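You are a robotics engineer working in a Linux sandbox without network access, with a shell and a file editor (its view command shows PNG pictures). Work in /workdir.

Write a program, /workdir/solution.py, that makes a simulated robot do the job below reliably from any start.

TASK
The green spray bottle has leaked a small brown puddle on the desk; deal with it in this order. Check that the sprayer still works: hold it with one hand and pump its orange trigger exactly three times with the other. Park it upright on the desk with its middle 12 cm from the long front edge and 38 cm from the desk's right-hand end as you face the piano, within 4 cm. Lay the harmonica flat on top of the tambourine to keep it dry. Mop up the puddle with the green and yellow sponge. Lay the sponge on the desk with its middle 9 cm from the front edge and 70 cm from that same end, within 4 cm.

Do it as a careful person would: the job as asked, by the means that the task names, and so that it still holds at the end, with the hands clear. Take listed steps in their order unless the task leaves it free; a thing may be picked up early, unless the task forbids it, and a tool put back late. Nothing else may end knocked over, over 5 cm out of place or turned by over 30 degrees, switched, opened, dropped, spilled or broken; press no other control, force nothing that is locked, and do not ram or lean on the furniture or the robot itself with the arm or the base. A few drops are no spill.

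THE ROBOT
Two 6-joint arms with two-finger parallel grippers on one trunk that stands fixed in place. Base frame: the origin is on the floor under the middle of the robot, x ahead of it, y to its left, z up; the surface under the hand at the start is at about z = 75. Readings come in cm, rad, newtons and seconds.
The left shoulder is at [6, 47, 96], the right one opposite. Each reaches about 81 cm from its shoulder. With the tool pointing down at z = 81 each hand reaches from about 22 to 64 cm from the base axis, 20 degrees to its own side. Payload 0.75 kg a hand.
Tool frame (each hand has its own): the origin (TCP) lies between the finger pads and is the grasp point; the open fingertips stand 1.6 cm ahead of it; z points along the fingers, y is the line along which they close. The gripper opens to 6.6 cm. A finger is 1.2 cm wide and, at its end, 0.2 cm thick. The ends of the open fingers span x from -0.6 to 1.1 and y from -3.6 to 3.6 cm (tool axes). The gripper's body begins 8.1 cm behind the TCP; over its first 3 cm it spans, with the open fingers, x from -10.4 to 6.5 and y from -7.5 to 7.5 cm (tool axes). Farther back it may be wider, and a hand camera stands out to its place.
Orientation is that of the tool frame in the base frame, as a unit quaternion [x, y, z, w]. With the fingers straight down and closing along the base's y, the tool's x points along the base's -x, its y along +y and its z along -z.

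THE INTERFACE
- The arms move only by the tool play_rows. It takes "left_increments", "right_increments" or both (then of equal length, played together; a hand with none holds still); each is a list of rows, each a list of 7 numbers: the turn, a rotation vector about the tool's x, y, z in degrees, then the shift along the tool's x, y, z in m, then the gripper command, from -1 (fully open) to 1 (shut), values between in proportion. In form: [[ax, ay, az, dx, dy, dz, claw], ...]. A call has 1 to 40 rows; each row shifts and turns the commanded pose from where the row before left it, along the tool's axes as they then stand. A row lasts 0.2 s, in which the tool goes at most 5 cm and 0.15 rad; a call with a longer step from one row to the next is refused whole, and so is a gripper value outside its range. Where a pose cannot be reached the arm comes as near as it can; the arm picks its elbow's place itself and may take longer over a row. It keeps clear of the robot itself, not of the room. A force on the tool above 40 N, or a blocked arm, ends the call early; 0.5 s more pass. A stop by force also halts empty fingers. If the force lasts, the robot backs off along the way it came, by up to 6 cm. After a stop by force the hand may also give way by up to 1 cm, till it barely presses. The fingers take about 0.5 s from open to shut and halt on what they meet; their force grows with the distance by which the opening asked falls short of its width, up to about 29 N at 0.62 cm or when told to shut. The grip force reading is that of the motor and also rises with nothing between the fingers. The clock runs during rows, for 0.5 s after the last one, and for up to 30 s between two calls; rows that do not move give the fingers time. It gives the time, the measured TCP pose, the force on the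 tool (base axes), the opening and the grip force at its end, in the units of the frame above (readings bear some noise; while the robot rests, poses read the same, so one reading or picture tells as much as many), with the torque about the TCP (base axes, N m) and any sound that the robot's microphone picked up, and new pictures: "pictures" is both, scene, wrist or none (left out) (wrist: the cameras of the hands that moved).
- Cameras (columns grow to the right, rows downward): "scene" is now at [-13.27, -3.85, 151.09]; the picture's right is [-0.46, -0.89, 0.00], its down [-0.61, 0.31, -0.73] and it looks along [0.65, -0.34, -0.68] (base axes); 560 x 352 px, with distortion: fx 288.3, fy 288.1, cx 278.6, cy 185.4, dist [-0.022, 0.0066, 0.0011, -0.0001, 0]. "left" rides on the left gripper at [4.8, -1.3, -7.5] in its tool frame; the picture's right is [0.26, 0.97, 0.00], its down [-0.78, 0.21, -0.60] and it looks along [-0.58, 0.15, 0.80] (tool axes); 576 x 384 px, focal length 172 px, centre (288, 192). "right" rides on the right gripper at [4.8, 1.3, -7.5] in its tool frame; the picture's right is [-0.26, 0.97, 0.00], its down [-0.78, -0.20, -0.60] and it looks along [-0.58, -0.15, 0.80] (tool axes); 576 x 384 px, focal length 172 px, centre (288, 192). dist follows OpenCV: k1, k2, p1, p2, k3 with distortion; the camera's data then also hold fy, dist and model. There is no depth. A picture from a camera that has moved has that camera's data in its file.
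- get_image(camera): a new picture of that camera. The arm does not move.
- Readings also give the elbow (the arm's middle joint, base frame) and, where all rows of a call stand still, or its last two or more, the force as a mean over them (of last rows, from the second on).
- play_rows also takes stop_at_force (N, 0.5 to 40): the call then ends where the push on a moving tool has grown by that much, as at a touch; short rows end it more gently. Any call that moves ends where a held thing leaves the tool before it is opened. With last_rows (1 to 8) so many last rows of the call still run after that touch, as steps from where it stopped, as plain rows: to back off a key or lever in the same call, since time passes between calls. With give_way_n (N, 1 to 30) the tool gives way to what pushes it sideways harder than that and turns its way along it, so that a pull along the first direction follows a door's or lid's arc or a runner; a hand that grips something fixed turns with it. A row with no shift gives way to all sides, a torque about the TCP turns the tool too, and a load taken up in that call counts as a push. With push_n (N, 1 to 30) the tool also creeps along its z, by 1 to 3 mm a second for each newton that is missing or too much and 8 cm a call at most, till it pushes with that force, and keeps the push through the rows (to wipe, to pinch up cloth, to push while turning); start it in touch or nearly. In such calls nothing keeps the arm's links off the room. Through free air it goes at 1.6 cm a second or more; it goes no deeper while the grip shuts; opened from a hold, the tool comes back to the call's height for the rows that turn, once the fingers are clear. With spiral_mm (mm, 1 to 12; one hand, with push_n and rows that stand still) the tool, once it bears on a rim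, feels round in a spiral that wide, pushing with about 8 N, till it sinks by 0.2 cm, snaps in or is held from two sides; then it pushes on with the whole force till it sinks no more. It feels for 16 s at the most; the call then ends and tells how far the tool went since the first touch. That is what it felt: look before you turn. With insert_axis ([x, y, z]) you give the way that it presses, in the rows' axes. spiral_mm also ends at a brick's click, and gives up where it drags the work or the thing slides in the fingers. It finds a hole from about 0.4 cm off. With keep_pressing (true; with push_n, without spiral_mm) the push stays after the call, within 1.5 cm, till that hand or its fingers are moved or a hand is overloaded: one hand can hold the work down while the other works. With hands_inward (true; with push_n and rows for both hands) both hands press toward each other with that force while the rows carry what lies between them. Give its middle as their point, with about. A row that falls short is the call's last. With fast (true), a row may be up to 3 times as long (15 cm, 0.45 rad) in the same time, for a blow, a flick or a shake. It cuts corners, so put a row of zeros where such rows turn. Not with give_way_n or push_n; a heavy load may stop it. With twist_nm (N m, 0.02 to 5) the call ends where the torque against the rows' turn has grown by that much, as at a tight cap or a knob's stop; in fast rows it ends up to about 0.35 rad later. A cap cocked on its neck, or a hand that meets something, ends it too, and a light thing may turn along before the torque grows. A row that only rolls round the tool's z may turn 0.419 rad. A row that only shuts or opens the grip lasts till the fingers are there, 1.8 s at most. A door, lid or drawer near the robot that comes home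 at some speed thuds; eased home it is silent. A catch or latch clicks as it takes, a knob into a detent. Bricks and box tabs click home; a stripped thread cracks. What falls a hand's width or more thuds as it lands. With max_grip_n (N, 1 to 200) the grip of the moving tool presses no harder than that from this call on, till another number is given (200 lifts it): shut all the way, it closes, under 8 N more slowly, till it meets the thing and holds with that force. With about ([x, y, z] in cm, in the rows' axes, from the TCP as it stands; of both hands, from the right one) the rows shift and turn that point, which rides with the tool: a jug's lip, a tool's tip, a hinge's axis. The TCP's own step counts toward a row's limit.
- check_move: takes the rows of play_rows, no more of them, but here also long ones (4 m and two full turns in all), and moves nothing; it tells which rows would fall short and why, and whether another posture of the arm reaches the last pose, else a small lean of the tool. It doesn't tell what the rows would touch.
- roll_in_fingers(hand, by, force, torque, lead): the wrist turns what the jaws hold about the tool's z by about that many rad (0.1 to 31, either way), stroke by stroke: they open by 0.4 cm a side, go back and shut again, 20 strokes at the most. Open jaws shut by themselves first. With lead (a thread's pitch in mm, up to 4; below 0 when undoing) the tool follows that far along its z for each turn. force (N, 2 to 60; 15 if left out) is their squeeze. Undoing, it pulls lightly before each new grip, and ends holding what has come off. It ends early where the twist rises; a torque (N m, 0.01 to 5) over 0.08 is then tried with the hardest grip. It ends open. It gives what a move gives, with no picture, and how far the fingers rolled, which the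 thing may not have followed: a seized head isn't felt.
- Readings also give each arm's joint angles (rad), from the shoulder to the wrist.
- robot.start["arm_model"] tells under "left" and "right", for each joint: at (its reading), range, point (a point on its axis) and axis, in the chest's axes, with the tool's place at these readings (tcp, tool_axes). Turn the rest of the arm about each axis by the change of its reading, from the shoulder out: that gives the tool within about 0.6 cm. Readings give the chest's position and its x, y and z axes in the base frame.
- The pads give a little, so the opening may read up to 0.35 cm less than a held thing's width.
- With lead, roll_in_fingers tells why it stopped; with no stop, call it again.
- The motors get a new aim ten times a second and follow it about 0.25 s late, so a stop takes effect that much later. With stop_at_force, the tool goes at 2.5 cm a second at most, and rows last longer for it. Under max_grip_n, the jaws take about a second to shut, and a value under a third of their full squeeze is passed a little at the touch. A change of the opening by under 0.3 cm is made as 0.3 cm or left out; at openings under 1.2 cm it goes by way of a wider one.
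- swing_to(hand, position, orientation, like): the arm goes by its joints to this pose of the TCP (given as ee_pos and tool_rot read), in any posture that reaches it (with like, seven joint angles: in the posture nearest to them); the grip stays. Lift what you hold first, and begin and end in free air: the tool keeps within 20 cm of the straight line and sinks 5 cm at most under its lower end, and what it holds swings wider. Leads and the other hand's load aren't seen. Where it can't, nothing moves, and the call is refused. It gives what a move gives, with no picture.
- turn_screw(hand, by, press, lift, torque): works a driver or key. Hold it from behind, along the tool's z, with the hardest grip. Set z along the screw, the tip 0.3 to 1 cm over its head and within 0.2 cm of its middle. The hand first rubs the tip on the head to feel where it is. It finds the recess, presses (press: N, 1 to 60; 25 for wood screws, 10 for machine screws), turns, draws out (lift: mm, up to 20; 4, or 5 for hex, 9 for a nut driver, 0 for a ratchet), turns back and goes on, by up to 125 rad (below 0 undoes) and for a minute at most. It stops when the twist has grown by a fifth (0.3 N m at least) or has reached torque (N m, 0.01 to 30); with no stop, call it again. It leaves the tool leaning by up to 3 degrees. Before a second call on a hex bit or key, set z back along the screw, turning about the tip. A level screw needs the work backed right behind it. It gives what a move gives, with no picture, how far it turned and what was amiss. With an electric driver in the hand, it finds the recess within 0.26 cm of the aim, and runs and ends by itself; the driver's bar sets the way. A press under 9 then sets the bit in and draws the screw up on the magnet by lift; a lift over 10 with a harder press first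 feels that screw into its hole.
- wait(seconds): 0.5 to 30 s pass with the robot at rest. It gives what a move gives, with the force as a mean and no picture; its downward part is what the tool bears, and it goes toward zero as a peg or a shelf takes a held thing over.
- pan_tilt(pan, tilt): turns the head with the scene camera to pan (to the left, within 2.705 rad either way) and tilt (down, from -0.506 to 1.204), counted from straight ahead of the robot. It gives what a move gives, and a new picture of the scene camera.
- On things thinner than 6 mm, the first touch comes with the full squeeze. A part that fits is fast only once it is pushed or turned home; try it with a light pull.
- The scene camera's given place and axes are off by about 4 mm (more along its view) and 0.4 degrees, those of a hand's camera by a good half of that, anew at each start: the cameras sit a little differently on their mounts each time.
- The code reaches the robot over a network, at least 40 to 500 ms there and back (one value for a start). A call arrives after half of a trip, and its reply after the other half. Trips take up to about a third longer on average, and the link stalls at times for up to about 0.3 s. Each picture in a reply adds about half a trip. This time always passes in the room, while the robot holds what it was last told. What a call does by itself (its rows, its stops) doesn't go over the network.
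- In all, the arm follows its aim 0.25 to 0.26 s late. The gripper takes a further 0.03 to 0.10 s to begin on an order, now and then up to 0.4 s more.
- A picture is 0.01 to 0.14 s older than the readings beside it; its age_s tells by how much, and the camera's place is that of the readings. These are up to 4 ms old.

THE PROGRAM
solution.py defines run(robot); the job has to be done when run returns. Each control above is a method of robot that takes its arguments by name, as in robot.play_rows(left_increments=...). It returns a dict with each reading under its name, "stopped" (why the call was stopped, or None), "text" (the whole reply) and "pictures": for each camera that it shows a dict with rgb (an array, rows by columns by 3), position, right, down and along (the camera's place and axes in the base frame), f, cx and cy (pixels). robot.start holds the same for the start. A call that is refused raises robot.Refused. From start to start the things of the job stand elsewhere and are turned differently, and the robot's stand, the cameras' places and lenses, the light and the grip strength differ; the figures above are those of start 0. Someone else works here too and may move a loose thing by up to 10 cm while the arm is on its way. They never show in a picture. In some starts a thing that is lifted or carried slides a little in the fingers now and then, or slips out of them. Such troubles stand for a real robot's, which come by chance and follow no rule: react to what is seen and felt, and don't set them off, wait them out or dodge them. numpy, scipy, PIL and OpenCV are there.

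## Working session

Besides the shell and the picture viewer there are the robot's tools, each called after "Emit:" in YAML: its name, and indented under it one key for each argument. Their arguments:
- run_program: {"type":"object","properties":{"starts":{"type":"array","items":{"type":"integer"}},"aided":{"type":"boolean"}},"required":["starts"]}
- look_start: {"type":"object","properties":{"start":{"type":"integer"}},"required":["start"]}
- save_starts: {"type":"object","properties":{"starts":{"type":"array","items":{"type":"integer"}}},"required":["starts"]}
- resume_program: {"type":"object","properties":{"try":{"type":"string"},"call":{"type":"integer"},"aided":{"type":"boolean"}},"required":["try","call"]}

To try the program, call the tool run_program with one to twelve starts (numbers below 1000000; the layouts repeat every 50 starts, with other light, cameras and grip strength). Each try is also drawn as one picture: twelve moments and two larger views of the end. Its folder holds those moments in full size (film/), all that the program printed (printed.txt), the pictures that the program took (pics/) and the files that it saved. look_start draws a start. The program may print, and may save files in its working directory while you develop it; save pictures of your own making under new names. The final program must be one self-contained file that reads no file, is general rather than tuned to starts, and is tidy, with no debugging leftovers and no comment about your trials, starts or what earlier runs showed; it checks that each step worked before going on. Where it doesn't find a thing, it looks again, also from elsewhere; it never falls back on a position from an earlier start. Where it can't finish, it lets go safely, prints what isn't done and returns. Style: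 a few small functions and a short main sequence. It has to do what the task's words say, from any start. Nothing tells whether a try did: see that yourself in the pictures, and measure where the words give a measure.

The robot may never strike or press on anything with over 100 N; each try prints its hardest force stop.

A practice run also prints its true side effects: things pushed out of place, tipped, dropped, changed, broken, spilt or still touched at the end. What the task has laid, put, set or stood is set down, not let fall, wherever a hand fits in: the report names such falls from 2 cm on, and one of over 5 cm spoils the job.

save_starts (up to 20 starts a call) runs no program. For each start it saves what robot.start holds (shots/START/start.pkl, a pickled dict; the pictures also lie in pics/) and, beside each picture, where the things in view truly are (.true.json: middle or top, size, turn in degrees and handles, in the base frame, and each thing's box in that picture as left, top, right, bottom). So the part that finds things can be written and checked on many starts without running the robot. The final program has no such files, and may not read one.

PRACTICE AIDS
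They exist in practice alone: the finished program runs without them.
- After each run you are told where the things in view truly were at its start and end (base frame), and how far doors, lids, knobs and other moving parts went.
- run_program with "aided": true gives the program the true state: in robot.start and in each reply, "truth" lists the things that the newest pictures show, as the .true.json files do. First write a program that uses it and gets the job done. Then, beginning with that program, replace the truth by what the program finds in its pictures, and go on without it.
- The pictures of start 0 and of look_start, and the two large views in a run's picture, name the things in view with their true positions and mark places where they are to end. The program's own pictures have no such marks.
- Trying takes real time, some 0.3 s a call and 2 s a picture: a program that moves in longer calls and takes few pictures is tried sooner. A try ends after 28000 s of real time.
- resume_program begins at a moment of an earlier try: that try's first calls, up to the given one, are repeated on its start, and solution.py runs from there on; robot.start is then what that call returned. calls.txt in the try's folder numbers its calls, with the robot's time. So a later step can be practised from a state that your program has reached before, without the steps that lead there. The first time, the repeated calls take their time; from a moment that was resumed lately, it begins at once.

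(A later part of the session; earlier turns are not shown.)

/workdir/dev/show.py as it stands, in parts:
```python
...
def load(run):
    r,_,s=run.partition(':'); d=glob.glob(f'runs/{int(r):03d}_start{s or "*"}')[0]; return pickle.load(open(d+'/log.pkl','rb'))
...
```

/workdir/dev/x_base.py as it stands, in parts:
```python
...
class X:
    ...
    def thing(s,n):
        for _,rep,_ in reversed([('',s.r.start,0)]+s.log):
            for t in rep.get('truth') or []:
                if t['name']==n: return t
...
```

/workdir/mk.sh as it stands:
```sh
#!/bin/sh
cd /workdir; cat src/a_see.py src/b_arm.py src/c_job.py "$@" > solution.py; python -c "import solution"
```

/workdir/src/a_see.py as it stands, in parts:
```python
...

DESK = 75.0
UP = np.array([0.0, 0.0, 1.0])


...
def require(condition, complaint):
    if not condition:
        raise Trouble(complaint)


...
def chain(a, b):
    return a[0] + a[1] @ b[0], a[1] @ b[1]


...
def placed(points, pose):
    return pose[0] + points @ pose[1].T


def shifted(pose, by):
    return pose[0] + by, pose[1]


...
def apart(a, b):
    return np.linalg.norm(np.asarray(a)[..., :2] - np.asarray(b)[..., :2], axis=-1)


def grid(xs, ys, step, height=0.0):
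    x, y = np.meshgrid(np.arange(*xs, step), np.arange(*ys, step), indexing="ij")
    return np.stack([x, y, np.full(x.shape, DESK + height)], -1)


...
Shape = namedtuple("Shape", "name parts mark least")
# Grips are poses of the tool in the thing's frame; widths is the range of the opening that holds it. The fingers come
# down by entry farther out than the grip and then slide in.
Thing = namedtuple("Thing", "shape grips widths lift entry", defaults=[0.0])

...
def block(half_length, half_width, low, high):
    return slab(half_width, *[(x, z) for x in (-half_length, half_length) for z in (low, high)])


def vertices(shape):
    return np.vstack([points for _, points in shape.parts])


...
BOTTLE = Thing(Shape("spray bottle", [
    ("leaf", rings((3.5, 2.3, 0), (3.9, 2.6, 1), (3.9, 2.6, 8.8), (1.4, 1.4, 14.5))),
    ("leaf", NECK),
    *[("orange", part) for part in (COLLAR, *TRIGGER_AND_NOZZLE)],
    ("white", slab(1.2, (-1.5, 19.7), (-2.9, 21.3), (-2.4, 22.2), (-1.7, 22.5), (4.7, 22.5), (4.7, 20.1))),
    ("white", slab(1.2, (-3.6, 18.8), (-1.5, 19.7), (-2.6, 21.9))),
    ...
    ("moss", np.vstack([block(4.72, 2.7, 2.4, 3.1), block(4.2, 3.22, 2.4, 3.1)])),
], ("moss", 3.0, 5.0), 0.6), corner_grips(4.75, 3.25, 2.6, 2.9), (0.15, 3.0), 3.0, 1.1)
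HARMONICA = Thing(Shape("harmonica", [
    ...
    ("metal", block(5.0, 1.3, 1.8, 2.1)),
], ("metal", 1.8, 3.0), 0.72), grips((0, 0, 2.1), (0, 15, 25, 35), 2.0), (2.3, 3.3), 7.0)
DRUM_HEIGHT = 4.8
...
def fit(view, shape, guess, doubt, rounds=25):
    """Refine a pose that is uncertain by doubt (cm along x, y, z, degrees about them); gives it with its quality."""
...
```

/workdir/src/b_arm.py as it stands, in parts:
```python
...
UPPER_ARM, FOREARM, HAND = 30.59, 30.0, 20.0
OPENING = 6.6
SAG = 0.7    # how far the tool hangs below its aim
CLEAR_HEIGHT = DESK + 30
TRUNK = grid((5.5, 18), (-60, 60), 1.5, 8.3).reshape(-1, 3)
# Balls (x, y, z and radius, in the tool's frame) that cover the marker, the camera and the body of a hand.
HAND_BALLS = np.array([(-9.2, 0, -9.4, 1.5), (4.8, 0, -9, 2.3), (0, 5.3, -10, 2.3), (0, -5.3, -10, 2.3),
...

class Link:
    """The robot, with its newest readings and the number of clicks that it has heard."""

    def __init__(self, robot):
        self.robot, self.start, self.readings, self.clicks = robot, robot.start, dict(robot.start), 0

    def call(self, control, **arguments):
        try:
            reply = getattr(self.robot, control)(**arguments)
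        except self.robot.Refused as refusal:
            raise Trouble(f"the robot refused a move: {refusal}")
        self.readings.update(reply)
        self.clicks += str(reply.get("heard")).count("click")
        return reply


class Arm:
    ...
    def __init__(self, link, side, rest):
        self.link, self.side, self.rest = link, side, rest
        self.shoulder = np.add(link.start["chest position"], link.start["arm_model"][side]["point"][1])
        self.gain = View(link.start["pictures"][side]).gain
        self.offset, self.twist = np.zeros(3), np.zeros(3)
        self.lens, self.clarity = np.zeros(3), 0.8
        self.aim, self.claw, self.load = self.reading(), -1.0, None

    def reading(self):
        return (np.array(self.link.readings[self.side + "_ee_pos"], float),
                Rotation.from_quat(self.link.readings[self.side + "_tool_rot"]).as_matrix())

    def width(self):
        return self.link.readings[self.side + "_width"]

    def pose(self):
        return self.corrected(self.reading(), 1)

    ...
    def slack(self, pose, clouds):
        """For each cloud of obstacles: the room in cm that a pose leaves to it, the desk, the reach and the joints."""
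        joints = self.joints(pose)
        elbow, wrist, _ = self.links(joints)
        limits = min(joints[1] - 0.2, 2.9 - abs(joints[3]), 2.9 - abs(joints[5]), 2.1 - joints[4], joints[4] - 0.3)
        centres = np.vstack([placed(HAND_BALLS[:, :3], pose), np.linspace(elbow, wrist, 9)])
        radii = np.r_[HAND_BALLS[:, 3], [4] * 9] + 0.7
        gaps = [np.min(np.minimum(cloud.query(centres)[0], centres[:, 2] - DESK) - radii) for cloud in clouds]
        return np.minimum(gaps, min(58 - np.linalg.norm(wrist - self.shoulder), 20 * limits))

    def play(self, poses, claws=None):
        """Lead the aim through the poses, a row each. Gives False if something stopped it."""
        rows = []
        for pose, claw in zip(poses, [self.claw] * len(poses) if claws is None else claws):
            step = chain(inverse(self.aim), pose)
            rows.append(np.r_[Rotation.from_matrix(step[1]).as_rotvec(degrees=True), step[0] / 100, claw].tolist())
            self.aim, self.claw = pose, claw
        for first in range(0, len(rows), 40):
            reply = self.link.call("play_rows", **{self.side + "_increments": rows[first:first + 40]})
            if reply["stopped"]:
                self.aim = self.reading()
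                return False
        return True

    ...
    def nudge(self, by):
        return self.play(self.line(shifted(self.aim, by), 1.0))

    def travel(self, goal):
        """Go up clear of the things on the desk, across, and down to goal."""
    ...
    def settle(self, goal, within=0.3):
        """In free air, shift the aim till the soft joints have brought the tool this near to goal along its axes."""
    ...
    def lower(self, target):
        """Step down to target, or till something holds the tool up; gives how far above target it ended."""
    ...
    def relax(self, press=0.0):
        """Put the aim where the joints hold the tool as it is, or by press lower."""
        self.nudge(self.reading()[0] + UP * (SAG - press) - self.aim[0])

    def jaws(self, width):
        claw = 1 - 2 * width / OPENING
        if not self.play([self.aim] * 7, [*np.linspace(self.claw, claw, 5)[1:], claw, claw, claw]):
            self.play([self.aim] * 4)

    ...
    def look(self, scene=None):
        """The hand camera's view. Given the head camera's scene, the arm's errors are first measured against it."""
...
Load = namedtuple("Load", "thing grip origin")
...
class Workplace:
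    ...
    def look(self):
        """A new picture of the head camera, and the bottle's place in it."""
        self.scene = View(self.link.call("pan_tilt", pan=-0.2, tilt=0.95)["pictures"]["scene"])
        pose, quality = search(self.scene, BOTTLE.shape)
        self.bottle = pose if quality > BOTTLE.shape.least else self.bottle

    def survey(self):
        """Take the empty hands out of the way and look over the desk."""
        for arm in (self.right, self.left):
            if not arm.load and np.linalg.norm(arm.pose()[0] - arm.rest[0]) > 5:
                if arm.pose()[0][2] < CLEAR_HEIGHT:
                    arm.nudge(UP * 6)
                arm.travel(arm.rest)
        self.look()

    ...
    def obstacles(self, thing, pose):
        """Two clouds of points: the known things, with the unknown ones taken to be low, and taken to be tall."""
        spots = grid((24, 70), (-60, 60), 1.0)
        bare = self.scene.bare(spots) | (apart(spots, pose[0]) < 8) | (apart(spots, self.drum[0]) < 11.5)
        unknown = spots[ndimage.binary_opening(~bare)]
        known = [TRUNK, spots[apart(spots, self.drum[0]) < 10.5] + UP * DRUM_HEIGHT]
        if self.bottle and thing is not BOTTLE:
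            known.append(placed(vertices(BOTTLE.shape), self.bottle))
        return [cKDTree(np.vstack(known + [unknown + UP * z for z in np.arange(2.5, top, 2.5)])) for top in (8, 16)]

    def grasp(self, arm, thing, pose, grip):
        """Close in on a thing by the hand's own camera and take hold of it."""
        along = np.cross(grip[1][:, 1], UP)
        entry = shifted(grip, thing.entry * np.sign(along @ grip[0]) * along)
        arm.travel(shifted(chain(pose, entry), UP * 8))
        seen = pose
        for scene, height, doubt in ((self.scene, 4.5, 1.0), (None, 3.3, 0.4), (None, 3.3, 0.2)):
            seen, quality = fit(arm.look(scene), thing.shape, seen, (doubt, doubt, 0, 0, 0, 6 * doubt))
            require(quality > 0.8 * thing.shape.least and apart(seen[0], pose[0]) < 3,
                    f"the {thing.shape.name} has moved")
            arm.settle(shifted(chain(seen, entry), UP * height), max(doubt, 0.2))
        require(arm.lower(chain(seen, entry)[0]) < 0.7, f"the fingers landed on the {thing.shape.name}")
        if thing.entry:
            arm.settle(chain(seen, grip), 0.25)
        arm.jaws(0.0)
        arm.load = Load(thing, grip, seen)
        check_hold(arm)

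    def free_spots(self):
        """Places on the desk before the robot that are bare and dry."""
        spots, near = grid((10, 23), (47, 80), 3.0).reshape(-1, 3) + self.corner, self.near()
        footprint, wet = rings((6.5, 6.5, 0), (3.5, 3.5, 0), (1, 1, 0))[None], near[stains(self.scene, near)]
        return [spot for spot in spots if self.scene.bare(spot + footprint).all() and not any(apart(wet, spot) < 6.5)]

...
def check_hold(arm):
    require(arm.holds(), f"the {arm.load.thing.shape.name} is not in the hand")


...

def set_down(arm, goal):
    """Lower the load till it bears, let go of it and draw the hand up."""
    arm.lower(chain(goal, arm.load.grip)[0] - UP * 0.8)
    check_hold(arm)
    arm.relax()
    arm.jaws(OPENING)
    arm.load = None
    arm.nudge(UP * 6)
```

View /workdir/runs/021_start2/film.png

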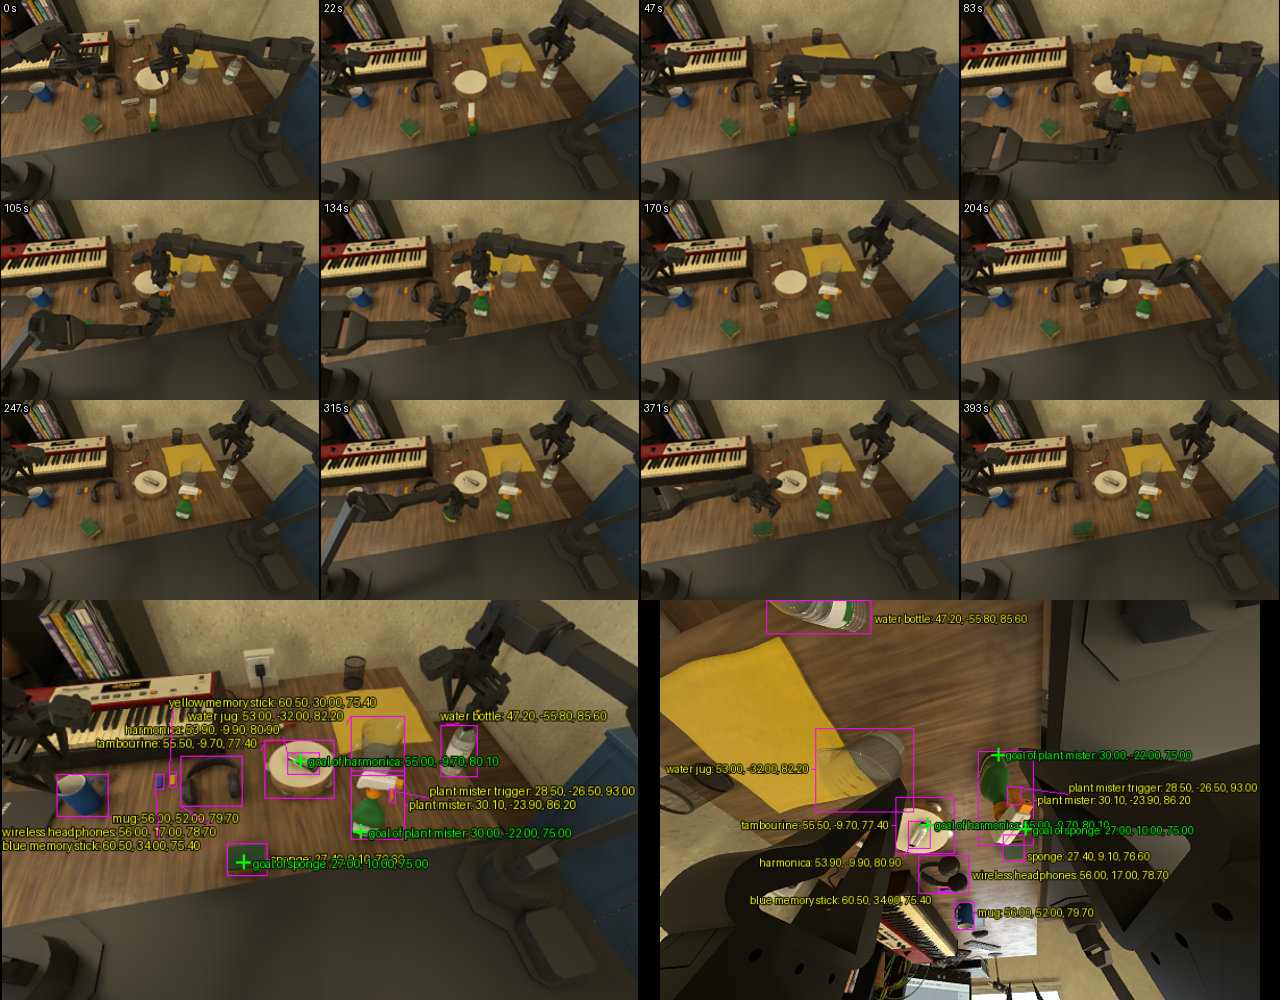

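```bash
cd /workdir && awk -F'[][ ]' '$2>=78 && $2<=118' runs/021_start1/notes.txt | cut -c1-170; echo; awk -F'[][ ]' '$2>=112' runs/021_start2/notes.txt | cut -c1-170
```

```text
[78 166s]   jaws r [ 35.12 -22.05  96.23] -> None lag [-0.1 -0.2  0.1] F [-7. -6. -4.] w 6.57 0.10
[79 168s]   nudge r [ 35.17 -21.93 101.25] -> True lag [-0.  -0.1 -0.9] F [ 2.  1. -8.] w 6.57 0.10
[80 170s]   nudge r [ 35.35 -21.85 107.42] -> True lag [ 0.2  0.  -0.8] F [ 0. -0. -8.] w 6.57 0.00
[82 176s] fit 82 spray bottle [ 34.36 -22.49  75.  ] [-116.    0.    0.] q 0.53
[82 176s] fit 82 spray bottle [ 34.36 -22.49  75.  ] [-116.    0.    0.] q 0.53
[83 182s] fit 83 spray bottle [ 34.38 -22.48  75.  ] [-116.    0.    0.] q 0.53
[83 182s] fit 83 tambourine [60.2  -8.88 75.  ] [24.  0.  0.] q 0.92
[83 182s] fit 83 harmonica [46.61 -2.02 75.  ] [94.  0.  0.] q 0.83
[83 182s] plan right slack 0.30 grip [-2.   0.   2.1] z [ 0.42  0.   -0.91] camhigh 0.42 goal [59.   -9.78 79.8 ] [60.  0.  0.]
[86 201s] lens [-0.02 -0.2  -0.06] 0.86
[86 201s] reg [0.24 0.08 0.11] [0.14 0.1  0.13] 0.82
[86 201s] fit 86 harmonica [46.8  -2.09 75.  ] [96.  0.  0.] q 0.83
[87 203s]   settle r [47.24 -3.9  81.77] miss [-0.23 -0.18 -0.17] lag [0.3 0.3 0.8] F [-5. -3.  4.] w 6.57 0.10
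[88 203s] fit 88 harmonica [46.82 -2.1  75.  ] [96.  0.  0.] q 0.78
[89 205s]   settle r [47.17 -4.04 80.26] miss [-0.15 -0.05  0.14] lag [0.2 0.3 0.6] F [-5. -3.  6.] w 6.57 0.00
[90 205s] fit 90 harmonica [46.81 -2.07 75.  ] [96.  0.  0.] q 0.75
[90 205s]   settle r [47.17 -4.04 80.26] miss [-0.17 -0.02  0.14] lag [0.2 0.3 0.6] F [-5. -3.  6.] w 6.57 0.00
[93 208s]   lower r [47.35 -3.88 80.  ] -> 2.9 lag [0.8 0.7 2.8] F [ 7.  4. 19.] w 6.49 0.00
[93 208s] TROUBLE the fingers landed on the harmonica
[94 210s]   jaws l [ 33.1   36.06 107.9 ] -> None lag [ 0.1  0.1 -0.1] F [ 2. -0.  0.] w 6.56 0.00
[95 212s]   jaws r [47.34 -3.88 79.97] -> None lag [0.8 0.7 2.7] F [ 4.  3. 17.] w 6.51 0.00
[96 214s]   nudge r [45.88 -4.9  81.07] -> True lag [-0.6 -0.3 -2.2] F [-1. -1. -8.] w 6.57 0.20
[99 228s] fit 99 spray bottle [ 34.37 -22.48  75.  ] [-116.    0.    0.] q 0.53
[99 228s] fit 99 tambourine [60.28 -8.85 75.  ] [23.  0.  0.] q 0.93
[99 228s] fit 99 harmonica [46.56 -1.96 75.  ] [-85.   0.   0.] q 0.84
[99 228s] plan right slack 0.25 grip [2.  0.  2.1] z [-0.42  0.   -0.91] camhigh 0.42 goal [59.08 -9.75 79.8 ] [-120.    0.    0.]
[102 247s] reg [ 0.17 -0.07  0.07] [0.26 0.13 0.17] 0.83
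[102 247s] fit 102 harmonica [46.88 -2.13 75.  ] [-84.   0.   0.] q 0.79
[103 249s]   settle r [46.93 -3.98 81.92] miss [ 0.17 -0.13 -0.32] lag [0.  0.2 0.6] F [-4. -3.  4.] w 6.57 0.00
[104 249s] fit 104 harmonica [46.94 -2.16 75.  ] [-84.   0.   0.] q 0.75
[105 251s]   settle r [47.17 -3.99 80.75] miss [-0.03 -0.15 -0.35] lag [0.2 0.4 1. ] F [3. 2. 5.] w 6.57 0.10
[106 251s] fit 106 harmonica [46.92 -2.16 75.  ] [-84.   0.   0.] q 0.83
[111 256s]   settle r [47.06 -4.03 80.25] miss [ 0.07 -0.11  0.15] lag [-0.3 -0.3 -1.9] F [20. 16. -6.] w 6.57 0.10
[116 260s]   lower r [47.3  -3.64 79.53] -> 2.43 lag [0.2 0.8 1.4] F [ 7.  8. 10.] w 6.51 0.10
[116 260s] TROUBLE the fingers landed on the harmonica
[117 262s]   jaws l [ 33.06  36.06 107.99] -> None lag [ 0.1  0.1 -0. ] F [ 0. -1.  0.] w 6.56 0.00
[118 264s]   jaws r [47.27 -3.62 79.5 ] -> None lag [0.2 0.8 1.3] F [4. 6. 9.] w 6.54 0.00

[112 234s]   jaws r [ 51.26 -12.14  81.93] -> None lag [-0.4 -0.1 -0.5] F [-8. -5.  1.] w 6.60 0.10
[113 236s]   nudge r [ 51.12 -12.24  86.19] -> True lag [-0.5 -0.2 -2.2] F [-2. -2. -9.] w 6.60 0.20
[114 239s]   nudge r [ 51.39 -12.05  92.12] -> True lag [-0.3 -0.  -2.3] F [-2. -1. -8.] w 6.60 0.10
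[116 247s] fit 116 spray bottle [ 29.6  -23.17  75.  ] [-114.    0.    0.] q 0.56
[116 247s] fit 116 tambourine [54.03 -9.96 75.  ] [46.  0.  0.] q 0.90
[117 253s] fit 117 spray bottle [ 29.61 -23.16  75.  ] [-114.    0.    0.] q 0.56
[117 253s] stains 75.75
[117 253s] fit 117 sponge [30.99 25.8  75.  ] [38.  0.  0.] q 0.81
[117 253s] plan left slack 4.97 grip [-3.48 -1.98  2.6 ] z [-0. -0. -1.] camhigh -0.00 goal [33.15  4.92 75.  ] [30.  0.  0.]
[119 266s] lens [-0.01 -0.1  -0.  ] 0.89
[119 266s] reg [-0.24 -0.28  0.41] [ 0.14 -0.03 -0.7 ] 0.87
[119 266s] fit 119 sponge [30.81 25.67 75.  ] [38.  0.  0.] q 0.97
[120 268s]   settle l [29.41 20.27 82.23] miss [-0.29  0.62 -0.13] lag [ 0.3 -0.4  0.6] F [ 2. -3.  7.] w 6.60 0.10
[121 268s] lens [ 0.   -0.12  0.05] 0.91
[121 268s] fit 121 sponge [30.93 25.7  75.  ] [38.  0.  0.] q 0.97
[122 270s]   settle l [29.46 20.83 80.86] miss [-0.22  0.09  0.04] lag [ 0.2 -0.5  0.6] F [ 2. -3.  6.] w 6.60 0.10
[123 270s] lens [ 0.03 -0.11 -0.03] 0.91
[123 270s] fit 123 sponge [30.88 25.66 75.  ] [38.  0.  0.] q 0.97
[132 278s]   settle l [28.96 21.29 80.3 ] miss [ 0.23 -0.41  0.6 ] lag [ 0.2 -0.1 -0. ] F [-1.  2. -0.] w 6.60 0.10
[136 282s]   lower l [29.18 20.81 77.7 ] -> 0.1 lag [-0.  -0.   0.3] F [-7.  8.  5.] w 6.60 0.00
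[139 285s]   settle l [29.39 22.03 77.53] miss [-0.06 -0.06  0.07] lag [ 0.  -0.1 -0.7] F [ 10. -10.  -8.] w 6.60 0.00
[140 287s] STOPPED stopped in row 2 (left hand): the held thing left the tool; the commanded pose is now the measured one
[141 289s]   jaws l [29.43 22.02 77.62] -> None lag [ 0. -0. -0.] F [ 4. -3.  2.] w 0.96 31.70
[143 291s]   settle l [29.43 21.96 80.61] miss [ 0.01  0.06 -0.01] lag [-0.6  0.4 -1. ] F [ -2.   0. -10.] w 0.96 30.50
[144 296s]   settle l [31.16  1.73 80.76] miss [-0.04 -0.26 -0.16] lag [0.  0.3 0.2] F [-11.  20.   2.] w 0.96 31.60
[149 300s]   lower l [31.21  1.26 77.73] -> 0.13 lag [0.1 0.1 0.5] F [-4.  6.  6.] w 0.96 30.70
[151 302s]   settle l [33.11  1.42 77.65] miss [ 0.01  0.05 -0.15] lag [-0.4 -0.2  0.4] F [-14.  15.   5.] w 0.96 31.20
[153 304s]   settle l [32.69  2.87 77.5 ] miss [-0.15  0.01  0.  ] lag [ 0.  -0.7  0.2] F [ 13. -22.   4.] w 0.96 31.10
[156 307s]   settle l [30.84  3.63 77.49] miss [ 0.28 -0.16  0.01] lag [1.  0.6 0.2] F [-2. 13.  5.] w 0.96 31.50
[157 308s]   settle l [29.33  2.76 77.56] miss [ 0.38  0.12 -0.06] lag [0.6 0.4 0.3] F [-6. 17.  6.] w 0.96 31.20
[158 309s]   settle l [28.75  1.42 77.57] miss [ 0.37  0.05 -0.07] lag [0.4 0.4 0.3] F [-8. 20.  6.] w 0.96 31.40
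[159 310s]   settle l [29.43 -0.08 77.62] miss [ 0.28  0.13 -0.12] lag [0.1 0.2 0.4] F [-11.  22.   5.] w 0.96 30.60
[161 312s]   settle l [31.04 -0.76 77.61] miss [ 0.08  0.23 -0.11] lag [-0.5 -0.3  0.4] F [-14.  20.   5.] w 0.96 31.50
[162 314s]   settle l [32.62  0.05 77.61] miss [-0.08  0.   -0.11] lag [-0.4 -0.3  0.4] F [-12.  16.   5.] w 0.96 31.00
[164 316s]   settle l [33.95  1.46 77.47] miss [ 0.17  0.01 -0.17] lag [-0.8 -1.2  0.5] F [  9. -24.   7.] w 0.96 31.00
[173 324s]   settle l [33.1   3.77 77.39] miss [ 0.14 -0.18 -0.09] lag [-0.7 -1.4  0.5] F [  7. -22.   4.] w 0.96 30.60
[176 327s]   settle l [31.13  4.71 77.38] miss [-0.01 -0.24 -0.08] lag [1.5 0.5 0.6] F [7. 2. 8.] w 0.96 30.80
[177 328s]   settle l [29.06  3.53 77.25] miss [-0.06  0.06  0.05] lag [1.6 0.4 0.4] F [ 16. -12.   7.] w 0.96 30.90
[181 332s]   settle l [27.92  1.13 77.33] miss [ 0.2   0.34 -0.03] lag [-0.8 -0.9  0.5] F [  1. -15.  10.] w 0.96 30.80
[186 337s]   settle l [29.44 -0.51 77.33] miss [-0.44 -0.14 -0.03] lag [1.9 0.3 0.5] F [ 13. -11.   6.] w 0.96 31.80
[189 341s]   settle l [30.91 -1.75 77.43] miss [ 0.21  0.22 -0.13] lag [-0.8 -0.6  0.7] F [-13.  14.   9.] w 0.96 31.00
[190 342s]   settle l [33.4  -0.68 77.46] miss [-0.16  0.03 -0.16] lag [-0.6 -0.6  0.7] F [-16.  19.   6.] w 0.96 31.00
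[192 344s]   settle l [33.68 -0.37 80.17] miss [-0.26 -0.32  0.43] lag [-0.1  0.8 -2.5] F [-2.  2. -7.] w 0.96 30.90
[194 350s]   settle l [30.93 21.43 80.62] miss [ 0.19  0.04 -0.02] lag [-0.2 -0.  -0.8] F [ 10. -12.  -6.] w 0.96 30.80
[195 351s] fit 195 spray bottle [ 29.63 -23.18  75.  ] [-115.    0.    0.] q 0.56
[195 351s] stains 27.94
[195 351s] plan left slack 5.73 grip [-3.48 -1.98  2.6 ] z [-0. -0. -1.] camhigh -0.00 goal [27.  9. 75.] [90.  0.  0.]
[195 351s]   settle l [30.94 21.47 80.66] miss [-0.   -0.01 -0.06] lag [-0.2  0.  -0.8] F [ 10. -10.  -7.] w 0.96 31.10
[196 358s]   settle l [29.03  5.8  80.77] miss [-0.06 -0.28 -0.17] lag [0.1 0.3 0.2] F [-9. 17.  2.] w 0.96 30.80
[202 363s]   lower l [29.18  5.12 77.27] -> 0.47 lag [ 0.4 -0.4  1.3] F [ 5. -7. 17.] w 0.98 31.70
[203 364s]   relax l [29.03  5.38 77.62] -> None lag [-0.2  0.3 -0.4] F [-7.  9. -0.] w 0.96 31.10
[204 367s]   jaws l [29.07  5.35 77.65] -> None lag [-0.1  0.2 -0.3] F [-3.  4.  0.] w 6.60 0.10
[205 369s]   nudge l [28.85  5.76 82.1 ] -> True lag [-0.3  0.6 -1.9] F [-1.  2. -9.] w 6.60 0.10
[206 371s]   nudge l [28.97  5.62 88.13] -> True lag [-0.2  0.5 -1.8] F [-0.  1. -9.] w 6.60 0.10
[208 381s] fit 208 spray bottle [ 29.61 -23.14  75.  ] [-116.    0.    0.] q 0.56
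[208 381s] fit 208 sponge [26.91  8.95 75.  ] [86.  0.  0.] q 0.77
[209 387s] fit 209 spray bottle [ 29.6  -23.16  75.  ] [-116.    0.    0.] q 0.56
[209 387s] fit 209 spray bottle [ 29.6  -23.16  75.  ] [-116.    0.    0.] q 0.56
[210 393s] fit 210 spray bottle [ 29.62 -23.17  75.  ] [-115.    0.    0.] q 0.56
[210 393s] fit 210 tambourine [54.03 -9.96 75.  ] [44.  0.  0.] q 0.90
```

```bash
cd /workdir && python - <<'E'
p='src/a_see.py'; s=open(p).read()
s=s.replace('''# Grips are poses of the tool in the thing's frame; widths is the range of the opening that holds it. The fingers come
# down by entry farther out than the grip and then slide in.
Thing = namedtuple("Thing", "shape grips widths lift entry", defaults=[0.0])''','''# Grips are poses of the tool in the thing's frame; widths is the range of the opening that holds it. The fingers come
# down with the given opening, by entry farther out than the grip, and then slide in.
Thing = namedtuple("Thing", "shape grips widths lift opening entry", defaults=[OPENING, 0.0])''')
s=s.replace("(0.15, 3.0), 3.0, 1.1)","(0.15, 3.0), 3.0, entry=1.1)")
s=s.replace("(2.3, 3.3), 7.0)","(2.3, 3.3), 7.0, opening=4.8)")
s=s.replace("DESK = 75.0\n","DESK = 75.0\nOPENING = 6.6\n")
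open(p,'w').write(s)

p='src/b_arm.py'; s=open(p).read()
s=s.replace("OPENING = 6.6\n","")
old=s[s.index("# Balls (x"):s.index("class Link")]
s=s.replace(old,'''# Balls (x, y, z and radius, in the tool's frame) that cover a hand: the open fingers; the marker, camera and body.
FINGER_BALLS = [(0, 4.4, -3, 1.0), (0, -4.4, -3, 1.0), (0, 5.0, -6, 1.6), (0, -5.0, -6, 1.6)]
HAND_BALLS = np.array(FINGER_BALLS + [(-9.2, 0, -9.4, 1.5), (4.8, 0, -9, 2.3), (0, 5.3, -10, 2.3), (0, -5.3, -10, 2.3),
                                      (0, 0, -14, 3.5)])


''')
old=s[s.index("        gaps = [np.min("):s.index("    def play(self")]
s=s.replace(old,'''        sure, likely = (np.minimum(cloud.query(centres)[0], centres[:, 2] - DESK) - radii for cloud in clouds)
        if any(np.linalg.norm(wrist - spot) < 4 for spot in self.blocked):
            sure[0] = min(sure[0], -0.9)
        return np.minimum([sure.min(), likely[len(FINGER_BALLS):].min()],
                          min(58 - np.linalg.norm(wrist - self.shoulder), 20 * limits))

''')
s=s.replace("self.aim, self.claw, self.load = self.reading(), -1.0, None\n","self.aim, self.claw, self.load = self.reading(), -1.0, None\n        self.blocked = []    # where the wrist was to be when a grasp was held up\n")
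old=s[s.index("        seen = pose\n"):s.index("    def free_spots")]
s=s.replace(old,'''        seen = pose
        for scene, height, doubt in ((self.scene, 4.5, 1.0), (None, 3.3, 0.4), (None, 3.3, 0.2)):
            seen, quality = fit(arm.look(scene), thing.shape, seen, (doubt, doubt, 0, 0, 0, 6 * doubt))
            require(quality > 0.8 * thing.shape.least and apart(seen[0], pose[0]) < 3,
                    f"the {thing.shape.name} has moved")
            if arm.width() > thing.opening + 0.5:
                arm.jaws(thing.opening)
            arm.settle(shifted(chain(seen, entry), UP * height), np.maximum(doubt, (0.4, 0.25, 0.6)))
        arm.blocked.append(placed(-HAND * UP, chain(seen, grip)))
        require(arm.lower(chain(seen, entry)[0]) < 0.7, f"the fingers were held up over the {thing.shape.name}")
        arm.blocked.clear()
        if thing.entry:
            arm.settle(chain(seen, grip), 0.25)
        arm.jaws(0.0)
        arm.load = Load(thing, grip, seen)
        check_hold(arm)

''')
s=s.replace('''    arm.relax()
    arm.jaws(OPENING)
    arm.load = None
    arm.nudge(UP * 6)''','''    arm.relax()
    arm.jaws(arm.load.thing.opening)
    arm.load = None
    arm.nudge(UP * 6)''')
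open(p,'w').write(s)
E
grep -n "jaws(OPENING)\|def survey" -A0 src/*.py
```

```text
src/b_arm.py:252:    def survey(self):
--
src/b_arm.py:364:            arm.jaws(OPENING)
--
src/c_job.py:58:        left.jaws(OPENING)
```

```bash
cd /workdir && python - <<'E'
p='src/b_arm.py'; s=open(p).read()
s=s.replace('''                    arm.nudge(UP * 6)
                arm.travel(arm.rest)
        self.look()''','''                    arm.nudge(UP * 6)
                arm.claw = -1.0
                arm.travel(arm.rest)
        self.look()''')
s=s.replace('''            arm.jaws(OPENING)
            arm.load = None
''','''            if arm.load:
                release(arm)
''')
s=s.replace('''    arm.relax()
    arm.jaws(arm.load.thing.opening)
    arm.load = None
    arm.nudge(UP * 6)''','''    release(arm)''')
s=s.replace('''def set_down(arm, goal):
    """Lower the load till it bears, let go of it and draw the hand up."""''','''def release(arm):
    arm.relax()
    arm.jaws(arm.load.thing.opening)
    arm.load = None
    arm.nudge(UP * 6)


def set_down(arm, goal):
    """Lower the load till it bears and let go of it."""''')
s=s.replace('"""Take the empty hands out of the way and look over the desk."""','"""Take the empty hands out of the way, wide open, and look over the desk."""')
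open(p,'w').write(s)
E
./mk.sh dev/debug.py; export OMP_NUM_THREADS=1; python dev/plan1.py h 0 0 30 > tmp/p1.txt & (python dev/plan1.py s 0 0 30 > tmp/p2.txt;  python dev/plan1.py h 10 0 30 3 > tmp/p3.txt); wait; for i in 1 2 3; do grep -e FAIL -e '->' -e 'last -' -e 'last 0' tmp/p$i.txt; echo; done
```

```text
 1 [47. -2.]   96 drum [60. -9.] ok   first -1.1 last 2.3 l lean 25 -> [ 33. -10.] 90 r lean 25 15s
 3 [48. 10.]  -98 drum [62. -6.] ok   first -1.7 last 1.2 l lean 15 -> [33. -7.] -60 r lean 35 13s
 9 [47.  5.]  -90 drum [60. -9.] ok   first -1.2 last 1.4 l lean 15 -> [33. -4.] -60 r lean 25 24s
12 [48.  5.]   94 drum [ 60. -14.] ok   first -0.0 last -0.0 r lean 35 0s
14 [42.  0.]  -90 drum [56. -9.] ok   first -0.1 last -0.1 r lean 25 0s
15 [47.  5.]  -90 drum [61. -6.] ok   first -1.4 last 1.2 l lean 15 -> [33. -4.] -60 r lean 25 18s
25 [ 45. -12.]   67 drum [ 60. -14.] ok   first 0.4 last 0.4 r lean 15 0s

 0 [43. 17.] -131 drum [ 60. -19.] ok   first 3.8 last 3.8 l lean 15 1s | ok   first 0.7 last 0.7  0s
 6 [43. 21.] -149 drum [ 60. -14.] ok   first 3.8 last 3.8 l lean 15 1s | ok   first 0.3 last 0.3  0s
12 [44. 17.]  172 drum [ 60. -14.] ok   first 3.8 last 3.8 l lean 15 1s | ok   first 0.3 last 0.3  0s
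20 [44. 19.]  138 drum [ 60. -14.] ok   first 3.8 last 3.8 l lean 15 1s | ok   first 0.3 last 0.3  0s
22 [43. 20.]  161 drum [ 60. -14.] ok   first 3.8 last 3.8 l lean 15 1s | ok   first 0.2 last 0.2  0s

 0 [52. -2.]  -72 drum [ 60. -19.] ok   first -1.8 last 3.1 l lean 35 -> [ 33. -14.] -90 r lean 25 54s
 1 [43. -4.]   92 drum [60. -9.] ok   first -0.4 last -0.4 r lean 15 0s
 3 [41. 13.]  -84 drum [62. -6.] ok   first -1.2 last 1.6 l lean 15 -> [36. -7.] 150 r lean 35 13s
 4 [47.  3.]  -81 drum [56. -9.] ok   first -1.1 last 2.0 l lean 15 -> [28. -4.] -120 r lean 15 51s
 6 [53. -1.] -101 drum [ 60. -14.] ok   first -1.3 last -1.3 r lean 25 42s
 7 [43. -4.]  -78 drum [ 56. -14.] ok   first -0.5 last -0.5 r lean 15 0s
 9 [52.  3.]  -82 drum [60. -9.] ok   first -inf last 1.4 l lean 15 -> [33. -4.] -60 r lean 25 23s
12 [48. -4.]   70 drum [ 60. -14.] ok   first -1.0 last -1.0 r lean 15 44s
15 [42. -0.]  -62 drum [61. -6.] ok   first -0.1 last -0.1 r lean 25 0s
18 [41. 10.]  109 drum [ 53. -17.] ok   first -1.2 last 1.7 l lean 15 -> [ 28. -14.] -60 r lean 15 55s
23 [43. -6.] -119 drum [ 56. -14.] ok   first -1.1 last -1.1 r lean 15 38s
28 [ 42. -20.]   54 drum [ 56. -15.] ok   first -1.1 last 3.3 r lean  0 -> [40. -9.] 30 r lean 15 50s
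```

```bash
cd /workdir && python - <<'E'
p='src/b_arm.py'; s=open(p).read()
s=s.replace("known.append(placed(vertices(BOTTLE.shape), self.bottle))","known += [placed(vertices(BOTTLE.shape), self.bottle) + margin for margin in block(0.8, 0.8, -3, 0.8)]")
s=s.replace("grid((10, 23), (47, 80), 3.0)","grid((10, 23), (53, 80), 3.0)")
open(p,'w').write(s)
E
./mk.sh dev/debug.py; export OMP_NUM_THREADS=1; python dev/plan1.py h 0 0 30 > tmp/p1.txt & (python dev/plan1.py h 10 0 30 3 > tmp/p3.txt); wait; for i in 1 3; do grep -e FAIL -e '->' -e 'last -' -e 'last 0' tmp/p$i.txt; echo; done
```

```text
 1 [47. -2.]   96 drum [60. -9.] ok   first -1.1 last 1.9 l lean 25 -> [36. -7.] 120 r lean 25 7s
 2 [42.  5.]  -90 drum [ 56. -10.] ok   first 0.5 last 0.5 r lean 25 0s
 3 [48. 10.]  -98 drum [62. -6.] ok   first -inf last 1.2 l lean  0 -> [33. -4.] 180 r lean 35 5s
 4 [42.  5.]  -90 drum [56. -9.] ok   first 0.5 last 0.5 r lean 25 0s
 8 [42.  5.]  -90 drum [56. -9.] ok   first 0.5 last 0.5 r lean 25 0s
 9 [47.  5.]  -90 drum [60. -9.] ok   first -inf last 1.4 l lean 15 -> [33. -4.] -60 r lean 25 11s
12 [48.  5.]   94 drum [ 60. -14.] ok   first -1.1 last 3.1 l lean 15 -> [33. -9.] 120 r lean 25 27s
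14 [42.  0.]  -90 drum [56. -9.] ok   first -0.1 last -0.1 r lean 25 0s
15 [47.  5.]  -90 drum [61. -6.] ok   first -inf last 1.2 l lean 15 -> [33. -4.] -60 r lean 25 8s
17 [42.  5.]  -90 drum [56. -9.] ok   first 0.5 last 0.5 r lean 25 0s
25 [ 45. -12.]   67 drum [ 60. -14.] ok   first -0.8 last 2.0 r lean  0 -> [33. -9.] 60 r lean 15 14s

 0 [52. -2.]  -72 drum [ 60. -19.] ok   first -inf last 3.3 l lean 35 -> [ 33. -14.] -90 r lean 15 31s
 1 [43. -4.]   92 drum [60. -9.] ok   first -0.6 last 1.9 l lean 25 -> [33. -7.] 120 r lean 25 5s
 3 [41. 13.]  -84 drum [62. -6.] ok   first -1.2 last 1.2 l lean 15 -> [33. -4.] 180 r lean 35 7s
 4 [47.  3.]  -81 drum [56. -9.] ok   first -1.0 last 1.6 l lean 15 -> [28. -4.] -120 r lean 15 30s
 6 [53. -1.] -101 drum [ 60. -14.] ok   first -1.3 last -1.3 r lean 25 24s
 7 [43. -4.]  -78 drum [ 56. -14.] ok   first -0.5 last -0.5 r lean 15 0s
 8 [39.  8.]  -80 drum [56. -9.] ok   first 0.3 last 0.3 r lean 25 0s
 9 [52.  3.]  -82 drum [60. -9.] ok   first -inf last 1.4 l lean 15 -> [33. -4.] -60 r lean 25 11s
10 [39.  8.]  -77 drum [ 56. -14.] ok   first 0.3 last 0.3 r lean 25 0s
12 [48. -4.]   70 drum [ 60. -14.] ok   first -1.0 last -1.0 r lean 15 18s
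15 [42. -0.]  -62 drum [61. -6.] ok   first -1.0 last 1.2 l lean 15 -> [33. -4.] -60 r lean 25 6s
18 [41. 10.]  109 drum [ 53. -17.] ok   first -1.2 last 1.7 l lean 15 -> [ 28. -14.] -60 r lean 15 27s
23 [43. -6.] -119 drum [ 56. -14.] ok   first -1.1 last -1.1 r lean 15 19s
25 [40. -8.]   92 drum [ 60. -14.] ok   first 0.9 last 0.9 r lean 15 0s
28 [ 42. -20.]   54 drum [ 56. -15.] ok   first -1.1 last 1.5 r lean  0 -> [40. -9.] 60 r lean 15 32s
```

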